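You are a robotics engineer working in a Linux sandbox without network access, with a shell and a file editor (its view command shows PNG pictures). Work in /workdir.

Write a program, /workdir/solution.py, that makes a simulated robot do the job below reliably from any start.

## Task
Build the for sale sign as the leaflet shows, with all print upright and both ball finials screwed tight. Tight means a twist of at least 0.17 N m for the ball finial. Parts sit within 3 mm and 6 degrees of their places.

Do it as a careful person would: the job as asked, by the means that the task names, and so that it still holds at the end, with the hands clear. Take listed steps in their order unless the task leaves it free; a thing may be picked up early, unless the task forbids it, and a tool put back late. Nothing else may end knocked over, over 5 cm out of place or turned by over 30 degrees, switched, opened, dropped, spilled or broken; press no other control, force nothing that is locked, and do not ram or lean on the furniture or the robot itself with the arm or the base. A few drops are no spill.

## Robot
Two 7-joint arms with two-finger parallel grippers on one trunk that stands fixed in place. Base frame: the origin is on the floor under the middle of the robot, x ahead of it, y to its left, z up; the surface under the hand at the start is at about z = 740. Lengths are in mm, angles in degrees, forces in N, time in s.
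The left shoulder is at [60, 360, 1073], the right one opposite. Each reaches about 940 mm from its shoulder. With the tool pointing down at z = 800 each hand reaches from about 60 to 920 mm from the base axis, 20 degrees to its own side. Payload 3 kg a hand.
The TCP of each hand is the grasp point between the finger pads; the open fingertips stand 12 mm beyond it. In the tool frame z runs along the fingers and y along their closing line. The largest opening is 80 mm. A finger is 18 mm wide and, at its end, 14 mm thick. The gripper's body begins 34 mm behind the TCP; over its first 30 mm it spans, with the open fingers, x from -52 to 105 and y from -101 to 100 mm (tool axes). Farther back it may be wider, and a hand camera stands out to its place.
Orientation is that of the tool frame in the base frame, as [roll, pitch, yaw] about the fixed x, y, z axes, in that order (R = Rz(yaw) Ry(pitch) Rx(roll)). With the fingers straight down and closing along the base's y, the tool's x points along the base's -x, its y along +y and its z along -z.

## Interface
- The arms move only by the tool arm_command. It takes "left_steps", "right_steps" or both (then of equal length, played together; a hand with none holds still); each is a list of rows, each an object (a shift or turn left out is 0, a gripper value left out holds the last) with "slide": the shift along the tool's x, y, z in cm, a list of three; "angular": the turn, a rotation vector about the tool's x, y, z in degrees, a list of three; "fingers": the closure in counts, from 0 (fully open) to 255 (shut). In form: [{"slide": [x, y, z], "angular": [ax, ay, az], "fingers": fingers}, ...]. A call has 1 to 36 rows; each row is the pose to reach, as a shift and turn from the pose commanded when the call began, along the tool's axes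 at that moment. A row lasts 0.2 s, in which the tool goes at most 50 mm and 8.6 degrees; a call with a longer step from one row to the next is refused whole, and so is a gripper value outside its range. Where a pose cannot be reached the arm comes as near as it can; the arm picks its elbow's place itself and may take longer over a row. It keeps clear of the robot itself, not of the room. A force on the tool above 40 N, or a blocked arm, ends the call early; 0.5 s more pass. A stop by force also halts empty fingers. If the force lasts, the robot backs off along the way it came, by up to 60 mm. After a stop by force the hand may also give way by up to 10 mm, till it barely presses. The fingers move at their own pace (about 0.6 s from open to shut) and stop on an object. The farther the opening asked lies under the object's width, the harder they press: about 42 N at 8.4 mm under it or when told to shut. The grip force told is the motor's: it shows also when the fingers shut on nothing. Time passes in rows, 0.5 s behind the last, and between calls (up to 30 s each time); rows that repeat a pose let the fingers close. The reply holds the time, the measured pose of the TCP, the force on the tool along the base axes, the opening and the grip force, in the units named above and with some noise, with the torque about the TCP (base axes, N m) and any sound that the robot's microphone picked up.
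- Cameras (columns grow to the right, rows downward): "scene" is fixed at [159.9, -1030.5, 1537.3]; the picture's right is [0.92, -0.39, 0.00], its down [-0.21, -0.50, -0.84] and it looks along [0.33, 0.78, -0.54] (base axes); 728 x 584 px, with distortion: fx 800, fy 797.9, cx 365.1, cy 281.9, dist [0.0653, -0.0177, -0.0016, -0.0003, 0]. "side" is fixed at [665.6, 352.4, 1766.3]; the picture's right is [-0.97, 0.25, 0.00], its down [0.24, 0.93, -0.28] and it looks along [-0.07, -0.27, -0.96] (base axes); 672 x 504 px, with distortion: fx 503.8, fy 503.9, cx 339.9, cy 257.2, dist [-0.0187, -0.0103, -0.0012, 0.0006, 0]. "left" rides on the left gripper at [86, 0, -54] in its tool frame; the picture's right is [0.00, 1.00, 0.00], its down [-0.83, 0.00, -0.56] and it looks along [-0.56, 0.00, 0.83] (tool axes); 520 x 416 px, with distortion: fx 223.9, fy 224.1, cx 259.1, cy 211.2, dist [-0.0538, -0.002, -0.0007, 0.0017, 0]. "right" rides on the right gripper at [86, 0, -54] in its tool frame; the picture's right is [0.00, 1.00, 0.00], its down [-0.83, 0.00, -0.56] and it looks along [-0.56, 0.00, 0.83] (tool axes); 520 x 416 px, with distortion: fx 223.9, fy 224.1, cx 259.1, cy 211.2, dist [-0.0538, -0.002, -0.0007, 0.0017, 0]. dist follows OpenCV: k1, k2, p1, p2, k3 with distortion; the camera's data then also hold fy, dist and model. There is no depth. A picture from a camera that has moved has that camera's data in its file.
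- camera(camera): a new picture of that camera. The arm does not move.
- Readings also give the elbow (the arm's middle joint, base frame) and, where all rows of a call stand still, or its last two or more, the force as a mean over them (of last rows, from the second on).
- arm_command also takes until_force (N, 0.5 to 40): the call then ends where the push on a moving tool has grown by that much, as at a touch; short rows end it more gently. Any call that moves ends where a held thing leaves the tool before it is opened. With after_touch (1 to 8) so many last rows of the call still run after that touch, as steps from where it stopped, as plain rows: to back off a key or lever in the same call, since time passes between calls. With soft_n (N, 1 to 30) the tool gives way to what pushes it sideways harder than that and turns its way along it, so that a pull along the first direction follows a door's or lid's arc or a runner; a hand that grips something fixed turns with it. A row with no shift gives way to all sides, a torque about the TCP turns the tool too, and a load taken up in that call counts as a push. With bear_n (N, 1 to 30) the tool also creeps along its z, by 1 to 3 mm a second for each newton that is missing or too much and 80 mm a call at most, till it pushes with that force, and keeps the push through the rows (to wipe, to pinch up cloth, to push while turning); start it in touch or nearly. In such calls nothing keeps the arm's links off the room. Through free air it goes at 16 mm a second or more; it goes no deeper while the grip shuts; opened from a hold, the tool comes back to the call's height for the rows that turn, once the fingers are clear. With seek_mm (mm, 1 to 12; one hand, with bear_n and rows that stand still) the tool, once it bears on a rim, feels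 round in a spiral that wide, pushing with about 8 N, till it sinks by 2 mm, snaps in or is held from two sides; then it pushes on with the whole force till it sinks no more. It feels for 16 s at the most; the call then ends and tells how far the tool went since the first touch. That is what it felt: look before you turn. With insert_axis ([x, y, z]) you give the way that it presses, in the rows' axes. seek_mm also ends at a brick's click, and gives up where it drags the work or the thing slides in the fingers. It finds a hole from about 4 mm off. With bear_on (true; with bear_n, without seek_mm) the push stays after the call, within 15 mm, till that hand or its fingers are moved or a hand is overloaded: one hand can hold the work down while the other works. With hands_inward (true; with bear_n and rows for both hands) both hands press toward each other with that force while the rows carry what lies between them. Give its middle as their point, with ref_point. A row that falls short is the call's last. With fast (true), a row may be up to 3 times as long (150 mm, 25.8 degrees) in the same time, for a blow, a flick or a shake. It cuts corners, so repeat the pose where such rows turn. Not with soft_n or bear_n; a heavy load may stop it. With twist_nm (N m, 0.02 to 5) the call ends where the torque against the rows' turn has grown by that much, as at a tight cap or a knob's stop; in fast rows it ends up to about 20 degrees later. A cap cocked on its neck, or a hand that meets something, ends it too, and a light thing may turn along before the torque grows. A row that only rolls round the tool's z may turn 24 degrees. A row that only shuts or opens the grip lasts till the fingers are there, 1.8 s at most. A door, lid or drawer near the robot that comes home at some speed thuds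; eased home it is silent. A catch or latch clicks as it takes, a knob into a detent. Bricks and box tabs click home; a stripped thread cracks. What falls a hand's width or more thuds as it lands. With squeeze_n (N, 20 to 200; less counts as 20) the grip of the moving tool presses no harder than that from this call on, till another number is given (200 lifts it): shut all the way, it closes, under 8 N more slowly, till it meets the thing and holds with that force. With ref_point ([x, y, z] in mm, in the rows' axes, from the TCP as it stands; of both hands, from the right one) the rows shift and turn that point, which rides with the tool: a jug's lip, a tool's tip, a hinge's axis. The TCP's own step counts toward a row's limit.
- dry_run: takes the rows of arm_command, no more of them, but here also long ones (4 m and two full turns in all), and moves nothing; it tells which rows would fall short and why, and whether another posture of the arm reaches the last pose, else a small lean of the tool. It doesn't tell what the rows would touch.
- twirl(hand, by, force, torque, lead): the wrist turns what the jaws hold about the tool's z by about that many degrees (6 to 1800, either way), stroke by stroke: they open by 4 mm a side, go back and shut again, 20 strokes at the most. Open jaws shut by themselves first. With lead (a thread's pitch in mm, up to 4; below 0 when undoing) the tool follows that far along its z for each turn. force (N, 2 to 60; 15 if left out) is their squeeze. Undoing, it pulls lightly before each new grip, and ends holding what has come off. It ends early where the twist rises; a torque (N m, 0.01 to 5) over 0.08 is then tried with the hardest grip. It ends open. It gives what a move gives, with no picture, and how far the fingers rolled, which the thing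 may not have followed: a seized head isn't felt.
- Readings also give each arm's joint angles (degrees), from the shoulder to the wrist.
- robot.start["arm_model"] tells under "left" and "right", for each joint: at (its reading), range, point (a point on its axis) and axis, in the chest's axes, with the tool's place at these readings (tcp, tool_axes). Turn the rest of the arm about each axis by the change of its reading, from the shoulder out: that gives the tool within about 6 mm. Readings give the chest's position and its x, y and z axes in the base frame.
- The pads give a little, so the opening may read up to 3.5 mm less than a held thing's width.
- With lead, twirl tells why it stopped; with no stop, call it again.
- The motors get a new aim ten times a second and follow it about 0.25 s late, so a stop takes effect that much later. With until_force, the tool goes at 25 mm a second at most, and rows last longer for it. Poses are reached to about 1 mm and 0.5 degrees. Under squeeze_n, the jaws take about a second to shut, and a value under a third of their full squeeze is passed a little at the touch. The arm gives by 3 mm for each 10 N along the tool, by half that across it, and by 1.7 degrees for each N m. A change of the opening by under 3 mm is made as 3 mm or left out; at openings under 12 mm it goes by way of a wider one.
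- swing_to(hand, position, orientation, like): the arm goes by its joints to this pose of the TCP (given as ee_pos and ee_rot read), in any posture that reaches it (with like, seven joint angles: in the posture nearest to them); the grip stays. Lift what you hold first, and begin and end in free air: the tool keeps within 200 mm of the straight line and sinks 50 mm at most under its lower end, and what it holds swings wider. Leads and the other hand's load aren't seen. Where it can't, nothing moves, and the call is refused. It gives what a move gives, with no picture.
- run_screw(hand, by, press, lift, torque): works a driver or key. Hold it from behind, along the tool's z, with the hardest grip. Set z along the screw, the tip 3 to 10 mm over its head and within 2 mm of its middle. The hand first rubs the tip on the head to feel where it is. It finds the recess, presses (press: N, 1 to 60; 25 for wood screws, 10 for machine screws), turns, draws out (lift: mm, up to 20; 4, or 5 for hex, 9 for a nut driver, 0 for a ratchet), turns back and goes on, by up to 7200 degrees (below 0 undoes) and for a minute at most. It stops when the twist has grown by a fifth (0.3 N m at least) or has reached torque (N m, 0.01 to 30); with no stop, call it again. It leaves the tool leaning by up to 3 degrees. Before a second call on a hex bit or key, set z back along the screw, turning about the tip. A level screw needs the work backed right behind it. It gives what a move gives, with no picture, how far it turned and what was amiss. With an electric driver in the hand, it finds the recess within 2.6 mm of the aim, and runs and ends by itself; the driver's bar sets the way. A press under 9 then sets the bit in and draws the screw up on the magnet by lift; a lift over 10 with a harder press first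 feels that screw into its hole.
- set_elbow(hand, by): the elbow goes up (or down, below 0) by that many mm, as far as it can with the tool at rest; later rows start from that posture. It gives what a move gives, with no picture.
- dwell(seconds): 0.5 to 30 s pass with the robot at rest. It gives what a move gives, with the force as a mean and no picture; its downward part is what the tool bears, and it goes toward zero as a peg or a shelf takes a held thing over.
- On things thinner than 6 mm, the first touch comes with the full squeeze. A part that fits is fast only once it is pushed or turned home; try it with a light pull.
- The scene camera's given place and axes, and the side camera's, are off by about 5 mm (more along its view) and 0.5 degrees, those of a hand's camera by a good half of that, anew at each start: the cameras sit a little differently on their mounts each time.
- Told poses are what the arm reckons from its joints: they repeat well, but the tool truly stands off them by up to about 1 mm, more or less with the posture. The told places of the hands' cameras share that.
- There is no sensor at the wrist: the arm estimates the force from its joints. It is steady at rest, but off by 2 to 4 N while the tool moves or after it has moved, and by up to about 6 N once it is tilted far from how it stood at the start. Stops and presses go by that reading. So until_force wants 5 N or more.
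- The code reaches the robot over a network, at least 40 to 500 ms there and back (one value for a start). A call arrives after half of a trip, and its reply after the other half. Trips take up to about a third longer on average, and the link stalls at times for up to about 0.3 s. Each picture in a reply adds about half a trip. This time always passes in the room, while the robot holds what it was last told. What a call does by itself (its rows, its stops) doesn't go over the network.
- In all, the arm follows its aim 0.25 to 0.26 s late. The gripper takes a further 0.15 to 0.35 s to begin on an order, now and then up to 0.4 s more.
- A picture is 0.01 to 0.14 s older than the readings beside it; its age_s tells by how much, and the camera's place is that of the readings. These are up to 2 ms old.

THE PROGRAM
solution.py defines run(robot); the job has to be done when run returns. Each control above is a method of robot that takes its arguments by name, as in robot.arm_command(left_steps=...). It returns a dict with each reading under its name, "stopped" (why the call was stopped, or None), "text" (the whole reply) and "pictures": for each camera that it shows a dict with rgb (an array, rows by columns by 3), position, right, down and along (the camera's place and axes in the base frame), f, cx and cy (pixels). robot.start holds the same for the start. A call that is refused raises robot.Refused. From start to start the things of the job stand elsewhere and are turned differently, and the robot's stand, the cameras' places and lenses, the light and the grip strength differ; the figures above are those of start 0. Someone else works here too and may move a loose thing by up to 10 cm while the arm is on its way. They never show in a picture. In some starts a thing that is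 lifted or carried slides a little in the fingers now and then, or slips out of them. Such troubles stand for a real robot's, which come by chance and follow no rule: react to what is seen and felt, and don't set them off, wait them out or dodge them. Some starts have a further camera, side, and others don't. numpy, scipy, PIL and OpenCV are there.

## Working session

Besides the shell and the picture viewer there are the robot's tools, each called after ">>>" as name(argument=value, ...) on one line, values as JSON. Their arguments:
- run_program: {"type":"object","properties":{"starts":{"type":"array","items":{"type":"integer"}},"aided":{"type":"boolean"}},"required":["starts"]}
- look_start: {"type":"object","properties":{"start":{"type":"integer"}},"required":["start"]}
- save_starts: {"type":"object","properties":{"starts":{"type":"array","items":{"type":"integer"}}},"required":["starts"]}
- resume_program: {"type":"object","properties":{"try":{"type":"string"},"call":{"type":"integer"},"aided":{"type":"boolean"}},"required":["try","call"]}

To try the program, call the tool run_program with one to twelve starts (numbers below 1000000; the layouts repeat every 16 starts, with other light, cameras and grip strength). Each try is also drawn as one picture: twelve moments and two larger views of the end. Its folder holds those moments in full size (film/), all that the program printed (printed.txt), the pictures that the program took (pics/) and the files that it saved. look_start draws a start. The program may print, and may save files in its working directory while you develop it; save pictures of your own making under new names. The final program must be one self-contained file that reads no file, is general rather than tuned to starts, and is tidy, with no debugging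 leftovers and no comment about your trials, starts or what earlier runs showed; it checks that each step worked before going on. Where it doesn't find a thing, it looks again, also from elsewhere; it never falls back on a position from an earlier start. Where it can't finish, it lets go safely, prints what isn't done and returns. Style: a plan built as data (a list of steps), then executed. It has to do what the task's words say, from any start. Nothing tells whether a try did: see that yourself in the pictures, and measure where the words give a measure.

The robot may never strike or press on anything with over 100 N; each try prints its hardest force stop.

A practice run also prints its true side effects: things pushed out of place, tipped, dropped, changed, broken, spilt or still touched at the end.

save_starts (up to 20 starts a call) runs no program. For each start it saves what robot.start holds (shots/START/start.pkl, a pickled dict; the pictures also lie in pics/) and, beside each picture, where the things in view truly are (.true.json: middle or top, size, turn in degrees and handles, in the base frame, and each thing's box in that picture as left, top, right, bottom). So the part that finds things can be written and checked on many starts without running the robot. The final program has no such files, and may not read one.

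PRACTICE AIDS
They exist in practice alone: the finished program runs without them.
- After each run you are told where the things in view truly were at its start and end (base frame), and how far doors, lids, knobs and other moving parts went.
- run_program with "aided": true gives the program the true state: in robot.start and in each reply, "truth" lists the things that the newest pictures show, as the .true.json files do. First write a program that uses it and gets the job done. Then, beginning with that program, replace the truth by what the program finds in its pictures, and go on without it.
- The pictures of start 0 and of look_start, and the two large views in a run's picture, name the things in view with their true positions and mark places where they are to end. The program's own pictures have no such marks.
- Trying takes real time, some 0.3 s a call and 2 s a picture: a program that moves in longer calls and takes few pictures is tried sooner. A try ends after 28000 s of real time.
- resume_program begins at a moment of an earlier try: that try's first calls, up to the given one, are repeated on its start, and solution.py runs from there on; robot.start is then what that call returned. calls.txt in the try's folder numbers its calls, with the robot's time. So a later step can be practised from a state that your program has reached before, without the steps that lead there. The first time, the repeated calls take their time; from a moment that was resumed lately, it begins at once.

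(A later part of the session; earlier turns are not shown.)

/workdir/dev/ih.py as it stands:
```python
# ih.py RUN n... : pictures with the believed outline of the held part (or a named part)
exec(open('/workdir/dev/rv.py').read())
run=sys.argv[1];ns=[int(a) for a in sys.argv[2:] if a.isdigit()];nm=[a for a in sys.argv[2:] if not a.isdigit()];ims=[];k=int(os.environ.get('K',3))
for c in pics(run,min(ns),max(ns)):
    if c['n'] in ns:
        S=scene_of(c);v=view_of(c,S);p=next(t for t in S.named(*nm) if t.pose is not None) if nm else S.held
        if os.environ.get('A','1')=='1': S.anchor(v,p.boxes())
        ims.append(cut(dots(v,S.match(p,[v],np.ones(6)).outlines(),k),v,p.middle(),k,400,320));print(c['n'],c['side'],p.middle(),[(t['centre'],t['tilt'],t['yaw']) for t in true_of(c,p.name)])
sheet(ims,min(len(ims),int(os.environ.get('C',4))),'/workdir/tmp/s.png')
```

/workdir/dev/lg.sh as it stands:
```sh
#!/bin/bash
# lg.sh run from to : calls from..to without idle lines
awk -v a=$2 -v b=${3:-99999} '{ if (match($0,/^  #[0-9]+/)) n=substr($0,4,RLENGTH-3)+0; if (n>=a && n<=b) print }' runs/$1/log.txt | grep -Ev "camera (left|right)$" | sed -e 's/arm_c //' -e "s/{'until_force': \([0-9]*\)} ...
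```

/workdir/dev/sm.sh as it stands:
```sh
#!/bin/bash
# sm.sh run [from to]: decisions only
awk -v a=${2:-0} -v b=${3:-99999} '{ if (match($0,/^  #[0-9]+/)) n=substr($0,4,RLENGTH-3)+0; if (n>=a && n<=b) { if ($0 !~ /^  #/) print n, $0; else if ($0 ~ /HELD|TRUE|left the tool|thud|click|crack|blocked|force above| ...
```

```bash
cd /workdir; W=170 dev/lg.sh 018_start72 862 876 | grep -Ev "anchor"; K=4 C=4 python3 dev/ih.py 018_start78 636 637 643 644 650 651 657 658
```

```text
 #862 camera right HELD holder tool[-0.6 -0.2 -0.4] dz 0.3 dtilt 1 dyaw -0.1
 #863 camera left HELD holder tool[ 0.2 -0.7 -0.2] dz 0.3 dtilt 1 dyaw -0.1
 gauge [-0.2 -0. 0.3] [-0.1 0.3 -0.2] s 0.77 0.79 0.69
 poke [0. 0.] 0.0 foot [ 0.4 -0.2 -5.4] -5.2
 #864 2398s l n3 [650, -35, 786.2] F [-0, 0, 4.7] o 23.9 u6 
 sink left -0.8 height 0.0
 #865 2399s l n1 [650, -35, 784.9] F [-0, 0, 2.4] o 38.1 {'f': 38} 
 #866 2402s l n2 [650, -35, 833.8] F [1, 0, -0.1] o 38.1 u20 
 #869 2406s r n3 [694, 7, 1100.1] F [1, 3, -1.4] o 80.0 
 seated holder [-0.3 -0.1 -0.2] 0.3 s 0.79 0.75 near 0.7 0.7
 #870 2410s l n8 [640, -33, 1047.2] F [-1, 0, -0.1] o 38.1 @8: the force on the tool passed its limit at 46 N (the readings are from after the stop) (hand on the other ar
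 REFUSED swing_to it found no way there; nothing moved
 #871 2415s swing l n0 [587, 525, 1100.2] F [-2, -0, 0.7] o 38.1 
 #872 2417s swing l n0 [329, 600, 1099.8] F [1, -0, 0.9] o 38.1 
TAKE pack right 18 w 15.0 [46.5 0. 50. ] z [-0.6 0. -0.8] tilt 38
 #873 2424s swing r n0 [863, -349, 1100.2] F [1, 1, -0.5] o 80.0 
 #874 2425s r n1 [863, -349, 1099.9] F [1, 0, 0.1] o 80.0 {'f': 80} 
 #876 2426s r n3 [895, -349, 1005.7] F [1, 0, 1.6] o 80.0 
636 right [652.1   5.2 786.2] [([652.0, 5.0, 786.0], 1, -92.0)]
637 left [652.1   5.2 786.2] [([652.0, 5.0, 786.0], 1, -92.0)]
643 right [651.8   5.3 786.9] [([652.0, 7.0, 786.0], 2, -93.0)]
644 left [651.8   5.3 786.9] [([652.0, 7.0, 786.0], 2, -93.0)]
650 right [651.5   5.3 786.4] [([651.0, 5.0, 786.0], 2, -93.0)]
651 left [651.5   5.3 786.4] [([651.0, 5.0, 786.0], 2, -93.0)]
657 right [652.8   5.2 788. ] [([653.0, 8.0, 787.0], 2, -93.0)]
658 left [652.8   5.2 788. ] [([653.0, 8.0, 787.0], 2, -93.0)]
```

View /workdir/tmp/s.png

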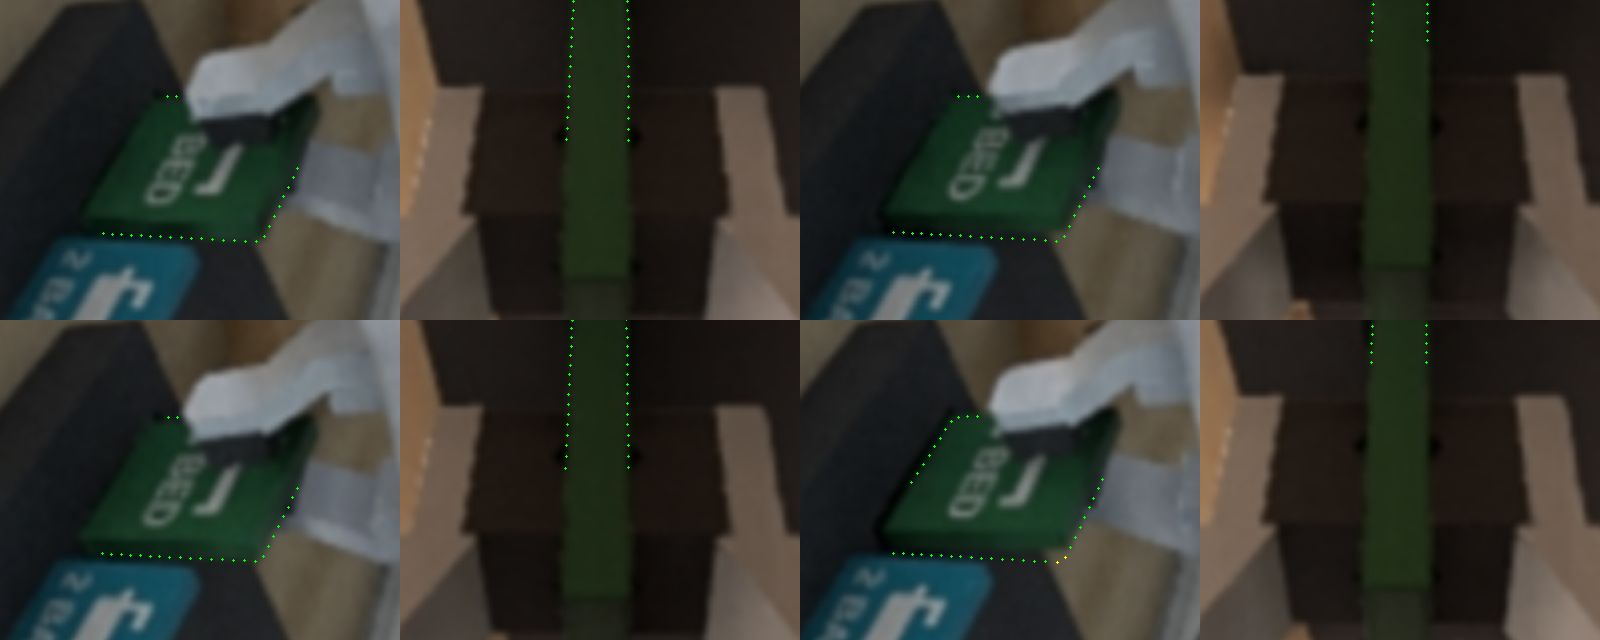

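```bash
cd /workdir; grep -l HAUL runs/01[78]*/log.txt; W=150 dev/lg.sh 018_start74 118 185 | grep -Ev "anchor|camera|lookout| swing" | head -50; grep SITE runs/01[78]*/log.txt; for a in "74 498 506" "78 355 363" "77 595 603"; do set -- $a; X='anchor|lookout' dev/sm.sh 018_start$1 $2 $(( $3 + 45 )) | grep -v follow | cut -c1-140; done
```

```text
runs/017_start68/log.txt
runs/017_start69/log.txt
runs/017_start70/log.txt
runs/018_start74/log.txt
runs/018_start76/log.txt
runs/018_start77/log.txt
 #122 315s l n9 [753, -29, 960.0] F [-0, -1, 0.1] o 40.0 {'f': 40} 
 #122 315s r n9 [753, -205, 959.7] F [0, 1, -0.1] o 40.0 {'f': 40} 
 #123 318s l n12 [751, -29, 899.9] F [-0, -0, 0.9] o 40.0 
 #123 318s r n12 [752, -204, 900.5] F [-0, 1, 0.6] o 40.0 
 #124 320s l n1 [752, -28, 900.1] F [1, 1, 0.7] o 7.4 {'f': 0} 
 #125 322s r n1 [752, -204, 900.3] F [2, 3, 0.5] o 7.6 {'f': 0} 
 #126 328s l n36 [665, -30, 900.1] F [0, -1, 0.2] o 0.0 @22: the held thing left the tool; the commanded pose is now the measured one
 #126 328s r n36 [670, -209, 903.3] F [1, -4, -11.2] o 7.4 @22: the held thing left the tool; the commanded pose is now the measured one
 #127 329s l n1 [665, -29, 900.1] F [0, -1, 0.6] o 40.0 {'f': 40} 
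 #128 331s r n1 [670, -205, 908.9] F [-1, 0, -0.1] o 40.0 {'f': 40} 
 #129 334s l n9 [664, -29, 1049.9] F [-0, -0, 0.6] o 40.0 
 #129 334s r n9 [670, -205, 1058.6] F [1, 1, -1.6] o 40.0 
 #130 336s r n3 [670, -205, 1109.3] F [0, 1, -0.3] o 40.0 
 #132 342s l n3 [664, -29, 1100.3] F [0, -0, -0.1] o 40.0 
 #133 343s l n1 [664, -29, 1099.9] F [0, -0, 0.4] o 79.9 {'f': 80} 
 #135 346s l n3 [541, -31, 1025.6] F [-0, -0, 0.6] o 79.9 
 #137 348s l n3 [540, -31, 1100.1] F [-0, -0, -0.3] o 79.9 
 #139 353s l n3 [690, -12, 1025.5] F [-0, 0, 0.3] o 79.9 
 #141 355s l n3 [691, -12, 1099.5] F [-0, 0, 0.0] o 79.9 
 #143 362s l n3 [521, -181, 1025.3] F [-0, 0, -0.2] o 79.9 
 follow base (np.float64(0.1), np.float64(0.53), array([15, 49.9]))
 follow base (np.float64(0.53), np.float64(0.96), array([-0. , -0.1]))
HAUL
 #145 370s l n3 [521, -181, 1100.5] F [0, -0, -0.1] o 79.9 
 #151 385s l n9 [708, -47, 960.2] F [-0, -0, -0.8] o 40.0 {'f': 40} 
 #151 385s r n9 [684, -221, 959.8] F [-0, 1, -0.2] o 40.0 {'f': 40} 
 #152 388s l n12 [706, -46, 900.4] F [-1, -0, 1.1] o 40.0 
 #152 388s r n12 [682, -220, 900.2] F [0, 1, -0.6] o 40.0 
 #153 390s l n1 [706, -45, 900.0] F [-0, 0, 1.0] o 7.6 {'f': 0} 
 #154 392s r n1 [683, -220, 900.2] F [1, 2, -0.4] o 7.4 {'f': 0} 
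 #155 399s l n36 [627, -32, 900.2] F [-0, -0, 0.2] o 0.0 @28: the held thing left the tool; the commanded pose is now the measured one
 #155 399s r n36 [620, -212, 895.7] F [1, 1, 0.0] o 7.4 @28: the held thing left the tool; the commanded pose is now the measured one
 #156 400s l n1 [627, -32, 900.1] F [-0, -0, 0.2] o 40.0 {'f': 40} 
 #157 402s r n1 [620, -212, 895.8] F [0, 1, 0.3] o 39.4 {'f': 40} 
 #158 404s l n9 [627, -32, 1050.1] F [0, -1, -0.7] o 40.0 
 #158 404s r n9 [620, -211, 1045.8] F [0, 1, -0.5] o 39.4 
 #159 407s l n3 [627, -32, 1099.7] F [0, -0, 0.9] o 40.0 
 #161 411s r n3 [619, -212, 1100.0] F [0, 2, -1.5] o 39.4 
 #162 413s r n1 [619, -212, 1100.0] F [0, 2, -1.1] o 79.4 {'f': 80} 
 #164 417s r n3 [703, -89, 1025.7] F [0, 0, -0.1] o 79.4 
 #166 419s r n3 [702, -89, 1100.2] F [-0, 1, -0.9] o 79.4 
 #168 425s r n3 [495, -208, 1025.6] F [1, 0, -0.3] o 79.4 
 #170 427s r n3 [496, -209, 1100.3] F [0, 1, -0.6] o 79.4 
 #172 432s r n4 [585, 21, 1016.0] F [0, 0, 0.1] o 79.4 
 follow base (np.float64(0.48), np.float64(0.91), array([48, 91.3]))
TAKE finial right 12 w 39.0 [-3.5 -3.5 19.5] z [0.3 1. 0. ] tilt 45
 #174 440s r n4 [585, 20, 1100.1] F [0, 0, -0.2] o 79.4 
 #176 444s r n1 [877, -102, 1100.2] F [1, 0, -0.6] o 79.4 {'f': 80} 
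 #178 446s r n4 [878, -103, 947.5] F [1, 1, -2.3] o 79.4 
 #179 452s r n4 [878, -103, 816.9] F [2, 1, -2.4] o 79.4 u14 
runs/017_start64/log.txt:SITE [0. 0.] 0.0
runs/017_start66/log.txt:SITE [0. 0.] 0.0
runs/017_start67/log.txt:SITE [0. 0.] 0.0
runs/017_start68/log.txt:SITE [-30.   0.] 15.0
runs/017_start69/log.txt:SITE [-60.   0.] 15.0
runs/017_start70/log.txt:SITE [-60.   0.] 0.0
runs/017_start71/log.txt:SITE [0. 0.] 0.0
runs/018_start72/log.txt:SITE [0. 0.] 0.0
runs/018_start73/log.txt:SITE [0. 0.] 0.0
runs/018_start74/log.txt:SITE [-150.    0.] 0.0
runs/018_start75/log.txt:SITE [0. 0.] 0.0
runs/018_start76/log.txt:SITE [-60. -30.] 15.000000000000028
runs/018_start77/log.txt:SITE [  0. -60.] 0.0
runs/018_start78/log.txt:SITE [0. 0.] 0.0
499 seated finial [0. -0.4 -0. ] 0.2 s 0.66 1.0 near 0.89 0.89
499 TAKE finial right 37 w 39.0 [-3.5 3.5 19.5] z [0.6 -0.8 0. ] tilt 8
 #506 camera right TRUE finial [-70. -65.5 0. ] dtilt 2 dyaw 0
506 sighted [0. -0.4] 0.6 s 0.23 0.86 rival 0.22
506 TROUBLE the finial is not where it was
 #511 camera right TRUE finial [156.4 -81. -170.5] dtilt 92 dyaw 0
 #513 camera right TRUE finial [1.4 1. -0.5] dtilt -0 dyaw 0 TRUE finial [156.4 -81. -170.5] dtilt 92 dyaw 0
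 #515 camera right TRUE finial [1.4 1. -0.5] dtilt -0 dyaw 0 TRUE finial [156.4 -81. -170.5] dtilt 92 dyaw 0
 #517 camera right TRUE finial [1.4 1. -0.5] dtilt -0 dyaw 0 TRUE finial [156.4 -81. -170.5] dtilt 92 dyaw 0
 #519 camera right TRUE finial [1.4 1. -0.5] dtilt -0 dyaw 0 TRUE finial [156.4 -81. -170.5] dtilt 92 dyaw 0
 #521 camera right TRUE finial [1.4 1. -0.5] dtilt -0 dyaw 0 TRUE finial [156.4 -81. -170.5] dtilt 92 dyaw 0
 #525 camera left TRUE finial [1.4 1. -0.5] dtilt -0 dyaw 0 TRUE finial [156.4 -81. -170.5] dtilt 92 dyaw 0
 #527 camera left TRUE finial [1.4 1. -0.5] dtilt -0 dyaw 0 TRUE finial [156.4 -81. -170.5] dtilt 92 dyaw 0
 #529 camera left TRUE finial [1.4 1. -0.5] dtilt -0 dyaw 0 TRUE finial [156.4 -81. -170.5] dtilt 92 dyaw 0
 #531 camera left TRUE finial [1.4 1. -0.5] dtilt -0 dyaw 0 TRUE finial [156.4 -81. -170.5] dtilt 92 dyaw 0
 #533 camera left TRUE finial [1.4 1. -0.5] dtilt -0 dyaw 0 TRUE finial [156.4 -81. -170.5] dtilt 92 dyaw 0
 #535 camera left TRUE finial [1.4 1. -0.5] dtilt -0 dyaw 0 TRUE finial [156.4 -81. -170.5] dtilt 92 dyaw 0
535 traces finial [(([766.5, -291.3, 755.2]), 0.42), (([869.4, -253. , 763.5]), -1.0)]
 #539 camera right TRUE finial [0.1 0.8 -0.5] dtilt -0 dyaw 0 TRUE finial [155.1 -81.2 -170.5] dtilt 92 dyaw 0
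 #543 camera right TRUE finial [0.1 0.8 -0.5] dtilt -0 dyaw 0 TRUE finial [155.1 -81.2 -170.5] dtilt 92 dyaw 0
 #547 camera right TRUE finial [0.1 0.8 -0.5] dtilt -0 dyaw 0 TRUE finial [155.1 -81.2 -170.5] dtilt 92 dyaw 0
547 identify finial 0.52 [((0.8), (0.7)), ((0.47), (0.26))]
547 print [0, 0, 0, 0, 0, 0, 0, 0, 0]
547 AWKWARD []
547 TAKE finial right 37 w 39.0 [3.5 3.5 19.5] z [-0.7 -0.7 0. ] tilt 15
 #551 camera right TRUE finial [0.1 0.8 -0.5] dtilt -0 dyaw 0 TRUE finial [-0.1 -0.2 -0. ] dtilt 2 dyaw 0
355 seated finial [-0.1 -0.3 -0.1] 0.1 s 0.66 0.89 near 0.68 0.68
357 TAKE finial left 38 w 39.0 [-3.5 3.5 19.5] z [0.7 -0.7 0. ] tilt 15
 #363 camera left TRUE finial [16.9 -56.1 0. ] dtilt 2 dyaw 0
363 sighted [0. -0.4] -0.8 s 0.24 0.79 rival 0.23
363 TROUBLE the finial is not where it was
 #368 camera right TRUE finial [-220.8 -160.7 -170.5] dtilt 92 dyaw 0 TRUE finial [-1.8 2.3 -0.5] dtilt -0 dyaw 0
 #370 camera right TRUE finial [-220.8 -160.7 -170.5] dtilt 92 dyaw 0 TRUE finial [-1.8 2.3 -0.5] dtilt -0 dyaw 0
 #372 camera right TRUE finial [-220.8 -160.7 -170.5] dtilt 92 dyaw 0 TRUE finial [-1.8 2.3 -0.5] dtilt -0 dyaw 0
 #374 camera right TRUE finial [-220.8 -160.7 -170.5] dtilt 92 dyaw 0 TRUE finial [-1.8 2.3 -0.5] dtilt -0 dyaw 0
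 #376 camera right TRUE finial [-220.8 -160.7 -170.5] dtilt 92 dyaw 0 TRUE finial [-1.8 2.3 -0.5] dtilt -0 dyaw 0
 #378 camera right TRUE finial [-220.8 -160.7 -170.5] dtilt 92 dyaw 0 TRUE finial [-1.8 2.3 -0.5] dtilt -0 dyaw 0
 #382 camera left TRUE finial [-220.8 -160.7 -170.5] dtilt 92 dyaw 0 TRUE finial [-1.8 2.3 -0.5] dtilt -0 dyaw 0
 #384 camera left TRUE finial [-220.8 -160.7 -170.5] dtilt 92 dyaw 0 TRUE finial [-1.8 2.3 -0.5] dtilt -0 dyaw 0
 #386 camera left TRUE finial [-220.8 -160.7 -170.5] dtilt 92 dyaw 0 TRUE finial [-1.8 2.3 -0.5] dtilt -0 dyaw 0
 #388 camera left TRUE finial [-220.8 -160.7 -170.5] dtilt 92 dyaw 0 TRUE finial [-1.8 2.3 -0.5] dtilt -0 dyaw 0
 #390 camera left TRUE finial [-220.8 -160.7 -170.5] dtilt 92 dyaw 0 TRUE finial [-1.8 2.3 -0.5] dtilt -0 dyaw 0
 #392 camera left TRUE finial [-220.8 -160.7 -170.5] dtilt 92 dyaw 0 TRUE finial [-1.8 2.3 -0.5] dtilt -0 dyaw 0
392 traces finial [(([503.9, -373.5, 752.1]), 0.42), (([500.8, -354.4, 768. ]), -0.06)]
 #396 camera right TRUE finial [-219.8 -162.5 -170.5] dtilt 92 dyaw 0 TRUE finial [-0.8 0.5 -0.5] dtilt -0 dyaw 0
 #400 camera right TRUE finial [-219.8 -162.5 -170.5] dtilt 92 dyaw 0 TRUE finial [-0.8 0.5 -0.5] dtilt -0 dyaw 0
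 #404 camera right TRUE finial [-219.8 -162.5 -170.5] dtilt 92 dyaw 0 TRUE finial [-0.8 0.5 -0.5] dtilt -0 dyaw 0
404 identify finial 0.44 [((0.56), (0.29)), ((0.83), (0.61))]
404 print [0, 0, 0, 0, 0, 0, 0, 0, 0]
404 AWKWARD []
404 TAKE finial right 38 w 24.0 [-3.5 -0. 1. ] z [0.9 0. 0.4] tilt 22
 #408 camera right TRUE finial [-0.6 0.4 -0. ] dtilt 2 dyaw 0
595 seated green tile [-0.2 0.2 -0. ] 0.1 s 0.85 1.0 near 0.87 0.87
597 TAKE holder left 31 w 24.0 [0. 0. 24.] z [0.1 0. -1. ] tilt 8
 #603 camera left TRUE holder [-72.9 9.1 0. ] dtilt -0 dyaw 5
603 sighted [0. 2.5] -0.8 s 0.26 0.51 rival 0.26
603 TROUBLE the holder is not where it was
632 traces holder [(([360.1, -326.1, 773.9]), 0.12), (([357.3, -325.4, 789.3]), 0.11), (([366.4, -328. , 783.2]), 0.07), (([238.8, 575.4, 79
643 identify holder 0.29 [((0.74), (0.48)), ((0.38), (0.25))]
643 print [55, 0, 0, 55, 55]
643 AWKWARD []
643 TAKE holder left 10 w 24.0 [-48.5 0. 36. ] z [0.5 0. -0.9] tilt 30
 #647 camera left TRUE holder [-0.9 0.8 -0. ] dtilt -0 dyaw 1
```

```bash
cd /workdir; cat dev/gz.py dev/gf.sh dev/tr.py; sed -n 283,312p src/d_planner.py
```

```text
# replay of gauges against the truth
exec(open('/workdir/dev/rv.py').read())
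YAW="yaw"
def pairs(run):
    prev=None
    for c in stream(f'{rundir(run)}/pics.pkl'):
        held=[b for b in c['belief'] if b[3]]
        if held and prev and prev['n']==c['n']-1 and prev['side']!=c['side'] and np.linalg.norm(tool_of(c)[:3,3]-held[0][1][:3,3])<160: yield prev,c
        prev=c
def err(c,part,at):
    t=true_of(c,part.name);mid=(at@part.kind.centre)[:3,3]
    if not t: return None
    t=min(t,key=lambda t:np.linalg.norm(t['centre']-mid));return (mid-t['centre']),np.degrees(np.arccos(at[2,2].clip(-1,1)))-t['tilt']
if __name__=='__main__':
  only=sys.argv[1]
  for run in sys.argv[2:]:
    M=calibrated(run)[0] if run<'017' else None
    for a,c in pairs(run):
        S=scene_of(c,M);part=S.held;e=err(c,part,part.pose)
        if only not in('all',part.name) or e is None or abs(e[1])>12 or abs(e[0]).max()>8: continue
        V=[view_of(x,S) for x in(a,c)];tool=tool_of(c)
        if tool[2,3]<1100:
            S.align(V,part.boxes())
        o=[]
        for W in (V,):
            m=S.in_hand(part,W,tool,c['last'][c['side']+'_opening']);d,t=err(c,part,m.pose);o.append(f'{d@tool[:3,:3]} t{t:.0f} r{rotvec((inv(tool)@m.motion@tool)[:3,:3])[1]:.0f} s{m.score():.2f} sup{m.support:.2f} dyaw{(yaw_of(m.pose)-true_of(c,part.name)[0][YAW]+90)%180-90:.1f}')
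        print(run[4:],c['n'],part.name,e[0]@tool[:3,:3],'|',' | '.join(o),flush=True)
sed 's/ dyaw.*//; s/start//' | awk -v L=${1:-1.6} '{s=$0; sub(/.*\| \[/,"",s); sub(/\].*/,"",s); n=split(s,v," "); m=0; for(i=1;i<=n;i++){a=v[i]<0?-v[i]:v[i]; if(a>m)m=a}; if(m>L) print; else c++} END{print c" good"}'
# tr.py RUN name:n ... : traces from the tour views before call n
exec(open('/workdir/dev/rv.py').read())
def backs(run,M):
    A=pics(run,0,80);first=next(c for c in A if c['belief'][-1][1] is not None);S=scene_of(first,M)
    S.note_backdrops([view_of(c,S) for c in A if c['n']<first['n']]);return S.backdrops
if __name__=='__main__':
  run=sys.argv[1];M=calibrated(run)[0] if run<'017' else None;B=backs(run,M)
  for a in sys.argv[2:]:
    name,n=a.split(':');n=int(n);P=[c for c in pics(run,n-60,n) if tool_of(c)[2,3]>1075 and c['last'][c['side']+'_opening']>79][-12:];S=scene_of(P[-1],M);S.backdrops=B
    part=next((t for t in S.named(name) if t.pose is None),S.named(name)[0]);part.pose=None
    last=[p for c in pics(run,0,n) for t,(nm,p,*_) in zip(S.things,c['belief']) if t is part and p is not None][-1]
    V=[view_of(c,S) for c in P];t0=time.time();VERB[0]=1;S.traces(part,V,last)
    print('    TRUE',{(tuple(t['centre']),t['tilt']) for c in P for t in true_of(c,name)},round(time.time()-t0),'s')
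        ends = later.choices(twin, [goal])
        rests = [np.eye(3)] * part.kind.stands + [turn("y", 90)] * part.kind.round
        for site in self.open_sites(part, rests, keep_free):
            rest = min((end.cost + way.cost for end, way in later.with_grips(twin, ends, site)), default=detour)
            if rest < np.inf:
                for start, way in self.with_grips(part, starts, site):
                    yield start, Move(REGRIP_COST + way.cost + rest, "table", way)

    def meeting(self, part, giver, taker):
        """The move by which one hand brings a part to where the other takes it; or None."""
        middles = pose(MEETING, Rotation.random(1500, random_state=0).as_matrix()) @ inv(part.kind.centre)
        gives, takes = middles @ giver.grip, middles @ taker.grip
        away = np.sign(self.chains[taker.side].shoulder[1])
        cost = sum(4 * np.maximum(tools[:, 2, 2], 0) ** 2 + 3 * sense * tools[:, 1, 2] + 2 - tools[:, 0, 2]
                   for tools, sense in ((gives, -away), (takes, away))) + 6
        index = np.argsort(cost)[:90]
        cost, postures, balls = cost[index] / 3, [], []
        for side, tools in ((giver.side, gives[index]), (taker.side, takes[index])):
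            strain, joints = self.arm_room(side, tools, [tools @ pose((0, 0, -STAND_OFF))], self.obstacles(part))
            near = self.chains[side].solve(tools, joints)[0]
            cost += strain
            postures.append((near, joints))
            balls.append(link_balls(self.chains[side], near))
        (one, radii), (other, _) = balls
        cost[(np.linalg.norm(one[:, :, None] - other[:, None], axis=-1) - radii[:, None] - radii).min((1, 2)) < 40] = np.inf
        cost += 10 * sum(alike(gives[index], failed) for failed in self.shunned)
        best = cost.argmin()
        if cost[best] == np.inf:
            return None
        at, give, take = (poses[index[best]] for poses in (middles, gives, takes))
```

```bash
cd /workdir && wc src/*.py && cat dev/build.sh dev/ed.py && cat src/a_head.py src/c_parts.py
```

```text
   110    390   2825 src/a_head.py
    74    539   3987 src/b_kin.py
   249   1693  11984 src/c_parts.py
   557   3908  31657 src/d_planner.py
   133    857   7072 src/e_views.py
   358   2624  21300 src/f_finding.py
   228   1646  13815 src/f_scene.py
   119    656   5792 src/g_arm.py
   647   3249  31475 src/h_builder.py
  2475  15562 129907 total
#!/bin/bash
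# build.sh [dev files...]
cd /workdir; cat src/*.py > solution.py; for f in "$@"; do cat dev/$f >> solution.py; done; python3 -m py_compile solution.py; wc -l solution.py
def sub(f,a,b):
    f=f if '/' in f else next(p for p in __import__('glob').glob('/workdir/src/*.py') if p.split('/')[-1].startswith(f))
    s=open(f).read();assert s.count(a)==1,(s.count(a),f,a);open(f,'w').write(s.replace(a,b))
def between(f,a,b,new):
    "replace from the start of a up to (not including) b"
    f=f if '/' in f else next(p for p in __import__('glob').glob('/workdir/src/*.py') if p.split('/')[-1].startswith(f))
    s=open(f).read();assert s.count(a)==1,(s.count(a),f,a);i=s.index(a);j=s.index(b,i+1) if b else len(s);open(f,'w').write(s[:i]+new+s[j:])
"""Builds the for sale sign of the leaflet with two arms and their hand cameras.

Lengths are in mm and angles in degrees. A pose is a 4 x 4 matrix.
"""
import contextlib
import copy
import functools
import itertools
from collections import Counter, namedtuple

import cv2
import numpy as np
from scipy import ndimage
from scipy.spatial.transform import Rotation

UP = np.array([0.0, 0.0, 1.0])
TABLE = 740.0


class Trouble(Exception):
    """A step did not work out."""


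class Hitch(Trouble):
    """A way has to be planned anew, though nothing on the table has changed."""


class Lost(Exception):
    """The work cannot go on."""


# ---------------------------------------------------------------- poses

def turn(axis, angle):
    """Rotation matrices about x, y or z for an angle or an array of angles."""
    angle = np.radians(angle)
    k = "xyz".index(axis)
    i, j = (k + 1) % 3, (k + 2) % 3
    rot = np.zeros(np.shape(angle) + (3, 3))
    rot[..., k, k] = 1
    rot[..., i, i] = rot[..., j, j] = np.cos(angle)
    rot[..., j, i] = np.sin(angle)
    rot[..., i, j] = -np.sin(angle)
    return rot


def pose(at=(0, 0, 0), rot=np.eye(3)):
    at = np.asarray(at, float)
    out = np.zeros(np.broadcast_shapes(at.shape[:-1], rot.shape[:-2]) + (4, 4))
    out[..., :3, :3], out[..., :3, 3], out[..., 3, 3] = rot, at, 1
    return out


def flat(x, y, z, yaw=0.0):
    return pose((x, y, z), turn("z", yaw))


def moved(frame, shift):
    return pose(shift) @ frame


def carry(frame, points):
    return np.asarray(points, float) @ frame[:3, :3].T + frame[:3, 3]


def rotvec(rot):
    return Rotation.from_matrix(rot).as_rotvec(degrees=True)


def spun(vector):
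    return Rotation.from_rotvec(vector, degrees=True).as_matrix()


def yaw_of(frame):
    return np.degrees(np.arctan2(frame[1, 0], frame[0, 0]))


def wrapped(angle):
    return (angle + 180.0) % 360.0 - 180.0


def unit(vector):
    return vector / np.maximum(np.linalg.norm(vector, axis=-1, keepdims=True), 1e-9)


def between(a, b, part):
    """The pose that lies this part of the way from a to b."""
    rot = a[:3, :3] @ spun(part * rotvec(a[:3, :3].T @ b[:3, :3]))
    return pose(a[:3, 3] + part * (b[:3, 3] - a[:3, 3]), rot)


def apart(a, b):
    """Distance and angle between two poses."""
    return np.linalg.norm(a[:3, 3] - b[:3, 3]), np.linalg.norm(rotvec(a[:3, :3].T @ b[:3, :3]))


def alike(poses, other):
    """Which poses are much the same as another."""
    close = np.linalg.norm(poses[..., :3, 3] - other[:3, 3], axis=-1) < 9
    return close & ((poses[..., :3, :3] * other[:3, :3]).sum((-2, -1)) > 2.9)


def pointing(yaw, lean=0.0):
    """Tool pointing down, camera looking along yaw, the fingers leaning that way by lean."""
    return turn("z", yaw) @ turn("y", 180.0 - np.asarray(lean, float))


inv = np.linalg.inv


# ---------------------------------------------------------------- boxes
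# A box is a pose whose three axes are scaled to its half sizes.

CORNERS = np.array(list(itertools.product((-1.0, 1.0), repeat=3)))


def box(x, y, z):
    low, high = np.array([x, y, z], float).T
    return pose((low + high) / 2, np.diag((high - low) / 2))


def block(size, x=0.0, y=0.0):
    return pose((x, y, size[2] / 2), np.diag(size) / 2)


def bounds(boxes):
    half = abs(boxes[..., :3, :3]).sum(-1)
    return boxes[..., :3, 3] - half, boxes[..., :3, 3] + half


def clearance(groups, obstacles, enough=10.0):
    """The least gap between each group of boxes and the obstacles, counted up to enough."""
    movers = groups.reshape(-1, 4, 4)
    (low, high), (floor, ceiling) = bounds(movers), bounds(obstacles)
    near = np.ones((len(movers), len(obstacles)), bool)
    for k in range(3):
        near &= (low[:, None, k] < ceiling[:, k] + enough) & (high[:, None, k] > floor[:, k] - enough)
    pairs, least = np.argwhere(near), np.full(len(groups), enough)
    for i, j in (pairs[first:first + 4000].T for first in range(0, len(pairs), 4000)):
        a, b = movers[i, :3], obstacles[j, :3]
        edges_a, edges_b = a[..., :3].swapaxes(1, 2), b[..., :3].swapaxes(1, 2)
        crossed = np.cross(edges_a[:, :, None], edges_b[:, None] + 1e-4).reshape(-1, 9, 3)
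        axes = unit(np.concatenate([edges_a, edges_b, crossed], 1))
        spans = abs(axes @ np.concatenate([a[..., :3], b[..., :3], b[..., 3:] - a[..., 3:]], 2))
        np.minimum.at(least, i // groups.shape[1], (spans[..., 6] - spans[..., :6].sum(-1)).max(1))
    return least


def crossings(eye, ways, boxes):
    """After how much of each way a ray from the eye is in each of the boxes; inf if it misses it."""
    into = inv(boxes)
    start = np.einsum("bij,...j->...bi", into[:, :3, :3], eye) + into[:, :3, 3]
    way = np.einsum("bij,...j->...bi", into[:, :3, :3], ways) + 1e-9
    one, other = (-1 - start) / way, (1 - start) / way
    enters = np.minimum(one, other).max(-1).clip(0)
    return np.where(enters < np.maximum(one, other).min(-1), enters, np.inf)


def hidden(eye, points, boxes):
    """Which points lie in or behind any of the boxes."""
    return (crossings(eye, points - eye, boxes) < 1).any(-1)


def distances(points, boxes):
    """From each point to each box."""
    half = np.linalg.norm(boxes[:, :3, :3], axis=1)
    local = np.einsum("...ki,kij->...kj", points[..., None, :] - boxes[:, :3, 3], boxes[:, :3, :3] / half[:, None])
    return np.linalg.norm(np.maximum(abs(local) - half, 0), axis=-1)


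NO_BOXES = np.zeros((0, 4, 4))
TABLE_TOP = box((200, 1400), (-1500, 1500), (TABLE - 300, TABLE))

# The gripper's body, its camera and the last link in the tool frame, with a margin.
HAND = np.array([
    box((-23, 23), (-104, 104), (-56, -32)),
    box((-33, 33), (-107, 107), (-126, -56)),
    box((-54, -20), (-20, 20), (-87, -42)),
    pose((93.5, 0, -65), turn("y", -34)) @ box((-15, 15), (-15, 15), (-15, 15)),
    pose((56, 0, -83), turn("y", -20)) @ box((-32, 32), (-7, 7), (-7, 7)),
    box((-26, 26), (-94, 94), (-155, -126)),
    box((-47, 47), (-26, 26), (-185, -107)),
    box((-36, 36), (-47, 47), (-185, -107)),
])
LENS = np.array([86.0, 0.0, -54.0])
FINGER = np.array([box((-9, 9), (0, 14), (-5, 12)), box((-10, 10), (0, 21), (-13, -5)), box((-11, 11), (0, 27), (-34, -13))])

# The wrist and the forearm of the right arm as balls: x, y, z and radius.
WRIST_BALLS = np.array([(0, -20, 0, 52), (0, 20, 0, 52), (-44, 0, -5, 56), (-88, 0, 15, 50), (-88, 0, -45, 52)], float)
FOREARM_BALLS = np.array([(0, 55, 0, 54), (0, 85, 0, 50), (0, 78, -45, 46), (0, 72, -90, 42), (0, 68, -135, 42),
                          (0, 45, -180, 52), (0, 15, -220, 62), (0, 0, -270, 62), (0, 0, -330, 62)], float)


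def hand_boxes(opening):
    """The hand with its fingers at one opening or at each of an array of openings."""
    shift = np.multiply.outer(opening, (0, 0.5, 0))
    finger = pose(shift)[..., None, :, :] @ FINGER
    body = np.broadcast_to(HAND, np.shape(opening) + HAND.shape)
    return np.concatenate([finger, flat(0, 0, 0, 180) @ finger, body], -3)


def link_balls(chain, joints):
    """The forearm and the wrist in each of an array of postures: the balls' middles and their radii."""
    _, fore, wrist, _ = chain.frames(joints)
    middles = [(balls[:, :3] * (1, chain.sign[0], 1)) @ link[:, :3, :3].swapaxes(1, 2) + link[:, None, :3, 3]
               for link, balls in ((fore, FOREARM_BALLS), (wrist, WRIST_BALLS))]
    return np.concatenate(middles, 1), np.r_[FOREARM_BALLS[:, 3], WRIST_BALLS[:, 3]]


def link_boxes(chain, joints):
    """The forearm and the wrist in one posture, as a box round each ball."""
    middles, radii = link_balls(chain, joints[None])
    return pose(middles[0], 0.85 * radii[:, None, None] * np.eye(3))


def link_clearance(chain, joints, obstacles, enough=30.0):
    middles, radii = link_balls(chain, joints)
    tall = obstacles[bounds(obstacles)[1][:, 2] > (middles[..., 2] - radii).min(initial=np.inf) - enough]
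    return (distances(middles, tall) - radii[:, None]).min((1, 2), initial=enough)


# ---------------------------------------------------------------- the things

def ring(diameter, z, x=0.0, y=0.0, corners=16):
    angle = (np.arange(corners) + 0.5) * 2 * np.pi / corners
    return np.c_[x + diameter / 2 * np.cos(angle), y + diameter / 2 * np.sin(angle), np.full(corners, z)]


def frame(length, width, z, x=0.0, y=0.0):
    return np.array([(x + i * length / 2, y + j * width / 2, z) for i, j in ((-1, -1), (1, -1), (1, 1), (-1, 1))])


def ball(diameter, z):
    return np.vstack([ring(diameter * np.cos(a), z + diameter / 2 * np.sin(a)) for a in np.radians(np.arange(-80, 81, 20))])


def upright_cylinder(diameter, height):
    return np.vstack([ring(diameter, 0), ring(diameter, height)])


# Ink: a band on both x faces, on both y faces or on the top (z), by which a part's way up can be told.
# It is `length` long across the face, reaches from `low` to `high` on it, and is lighter by `shade`.
Ink = namedtuple("Ink", "face length low high shade")


class Kind:
    """A kind of thing, upright with its origin in the middle of its foot.

    turns: in how many turns about its z it is the same. solids: its convex pieces as corner points.
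    marks: the rims of its holes. neck: how far up it is gripped. stands: whether it stands safely on the bare table.
    shiny: whether it mirrors other colours.
    """

    def __init__(self, size, colour, turns=2, solids=None, marks=(), ink=(), extra=(), neck=None, stands=True, shiny=False):
        self.size, self.colour, self.marks, self.ink = np.array(size, float), colour, marks, ink
        self.round = turns > 4
        self.turns = pose(rot=turn("z", np.arange(turns) * 360 / turns))
        self.boxes = np.array([block(size), *extra])
        self.solids = solids or [carry(self.boxes[0], CORNERS)]
        self.neck, self.stands, self.shiny = neck or size[2], stands, shiny
        self.centre = pose(self.boxes[0, :3, 3])

    def resting(self, rot, x=0.0, y=0.0, z=TABLE):
        """The pose in which it lies on a surface at height z, turned by rot, with its middle over x, y."""
        low, high = bounds(pose(rot=rot) @ self.boxes[0])
        return pose((x - (low[0] + high[0]) / 2, y - (low[1] + high[1]) / 2, z - low[2]), rot)


RODS = (-88, 88)
TILE_SLOTS = {"green tile": -128, "teal tile": -78, "orange tile": -28}
KINDS = {
    "base": Kind((320, 130, 24), "black", turns=1,
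                 marks=[frame(42.6, 6.6, 24, x, -40) for x in TILE_SLOTS.values()]
                 + [frame(25.2, 25.2, 24, x, 40) for x in RODS]
                 + [frame(100.4, 24.9, 24, 58, -40), ring(11.6, 24, 138, -40, 8)]),
    "rod": Kind((8, 8, 158), "grey", turns=24, solids=[upright_cylinder(8, 158)]),
    "rack": Kind((185, 220, 20), "wood"),
    "stand": Kind((170, 70, 28), "wood"),
    "leaflet": Kind((420, 2, 297), "white", extra=[box((-210, 210), (-145, -1), (0, 297))]),
    "post": Kind((24, 24, 133), "white", ink=[Ink("x", 5, 0, 133, -0.3)]),
    "strip": Kind((160, 4, 32), "yellow", ink=[Ink("y", 114, 15, 26, -0.3)], stands=False),
    "panel": Kind((160, 4, 92), "navy", ink=[Ink("y", 94, 18, 42, 0.5), Ink("y", 28, 48, 74, 0.5)], stands=False),
    "rail": Kind((212, 26, 14), "white", ink=[Ink("z", 101, -2.5, 2.5, -0.5)],
                 marks=[frame(101, 5, 14)] + [ring(9.2, 14, x, 0, 8) for x in RODS]),
    "finial": Kind((24, 24, 39), "gold", turns=24, solids=[upright_cylinder(24, 16), ball(23, 27.5)], neck=22),
    "plate": Kind((100, 4, 38), "red", ink=[Ink("y", 86, 17, 28, 0.3)], stands=False),
    **{name: Kind((42, 6, 46), name.split()[0], ink=[Ink("y", 32, 14, 22, 0.25), Ink("y", 26, 27, 39, 0.25)], stands=False)
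       for name in TILE_SLOTS},
    "holder": Kind((99, 24, 34), "grey", ink=[Ink("z", 93, -9, 9, -0.3)], marks=[frame(93, 18, 34)], shiny=True),
    "pack": Kind((89, 15, 51), "white", ink=[Ink("y", 89, 44, 49, -0.8)]),
    "pen": Kind((11, 11, 120), "navy", turns=24, solids=[upright_cylinder(11, 120)], stands=False),
}

LEAFLET_LEAN = 29.0

# Where things are kept: the holder and the height of their foot in it; and the places that each holder has.
KEPT = {"post": ("stand", 10), "pen": ("stand", 6),
        **{name: ("rack", 6) for name in ("strip", "panel", "plate", *TILE_SLOTS)}}
PLACES = {"stand": [(-60, 0), (0, 0), (60, 0)],
          "rack": [(0, -30), (0, 30)] + [(x, y) for x in (-60, 0, 60) for y in (-90, 90)]}


class Thing:
    """One thing on the table. Its pose is None while it is not known where it is."""

    def __init__(self, name, at=None, fitted=False):
        self.name, self.kind, self.pose = name, KINDS[name], at
        self.holder = None          # the rack or stand that it is kept in
        self.fitted = fitted        # whether it belongs to the sign by now
        self.steps = ()             # the steps of the plan that are done with it

    def boxes(self):
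        return self.pose @ self.kind.boxes

    def middle(self):
        return self.boxes()[0, :3, 3]


def shift_along(things, holder, at):
    """Gives the base, the rack or the stand a new pose, together with all that it holds."""
    motion = at @ inv(holder.pose)
    for thing in things:
        if thing.pose is not None and (thing is holder or thing.holder is holder or thing.fitted and holder.fitted):
            thing.pose = motion @ thing.pose


# ---------------------------------------------------------------- the plan

# Fit: a part goes down into its seat (in the frame of the sign's base), the last `depth` mm of the way guided.
# Where the hand cannot follow it all the way, it may slide the last `slide` mm by itself.
# With `feel`, the hand feels round for the hole; other parts would turn in the fingers if it did.
Fit = namedtuple("Fit", "part seat depth slide feel", defaults=[0, False])
# Screw: the part that the step before has set on is turned down to its seat till it is tight.
Screw = namedtuple("Screw", "part seat")

PLAN = [
    Fit("post", (88, 40, 16), 158, feel=True),
    Fit("post", (-88, 40, 16), 158, feel=True),
    Fit("strip", (0, 40, 24), 125, slide=60),
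    Fit("panel", (0, 40, 56), 93, slide=24),
    Fit("rail", (0, 40, 149), 25),
    Fit("finial", (88, 40, 170.5), 3.5, feel=True),
    Screw("finial", (88, 40, 163)),
    Fit("finial", (-88, 40, 170.5), 3.5, feel=True),
    Screw("finial", (-88, 40, 163)),
    Fit("plate", (0, 40, 155), 8),
    Fit("orange tile", (TILE_SLOTS["orange tile"], -40, 12), 12, slide=7),
    Fit("teal tile", (TILE_SLOTS["teal tile"], -40, 12), 12, slide=7),
    Fit("green tile", (TILE_SLOTS["green tile"], -40, 12), 12, slide=7),
    Fit("holder", (58, -40, 16), 8),
    Fit("pack", (58, -40, 21.5), 28.5),
    Fit("pen", (138, -40, 4), 20, feel=True),
]


def pending(things):
    """The steps of the plan that are not done yet."""
    return [step for step in PLAN if not any(step in thing.steps for thing in things)]
```

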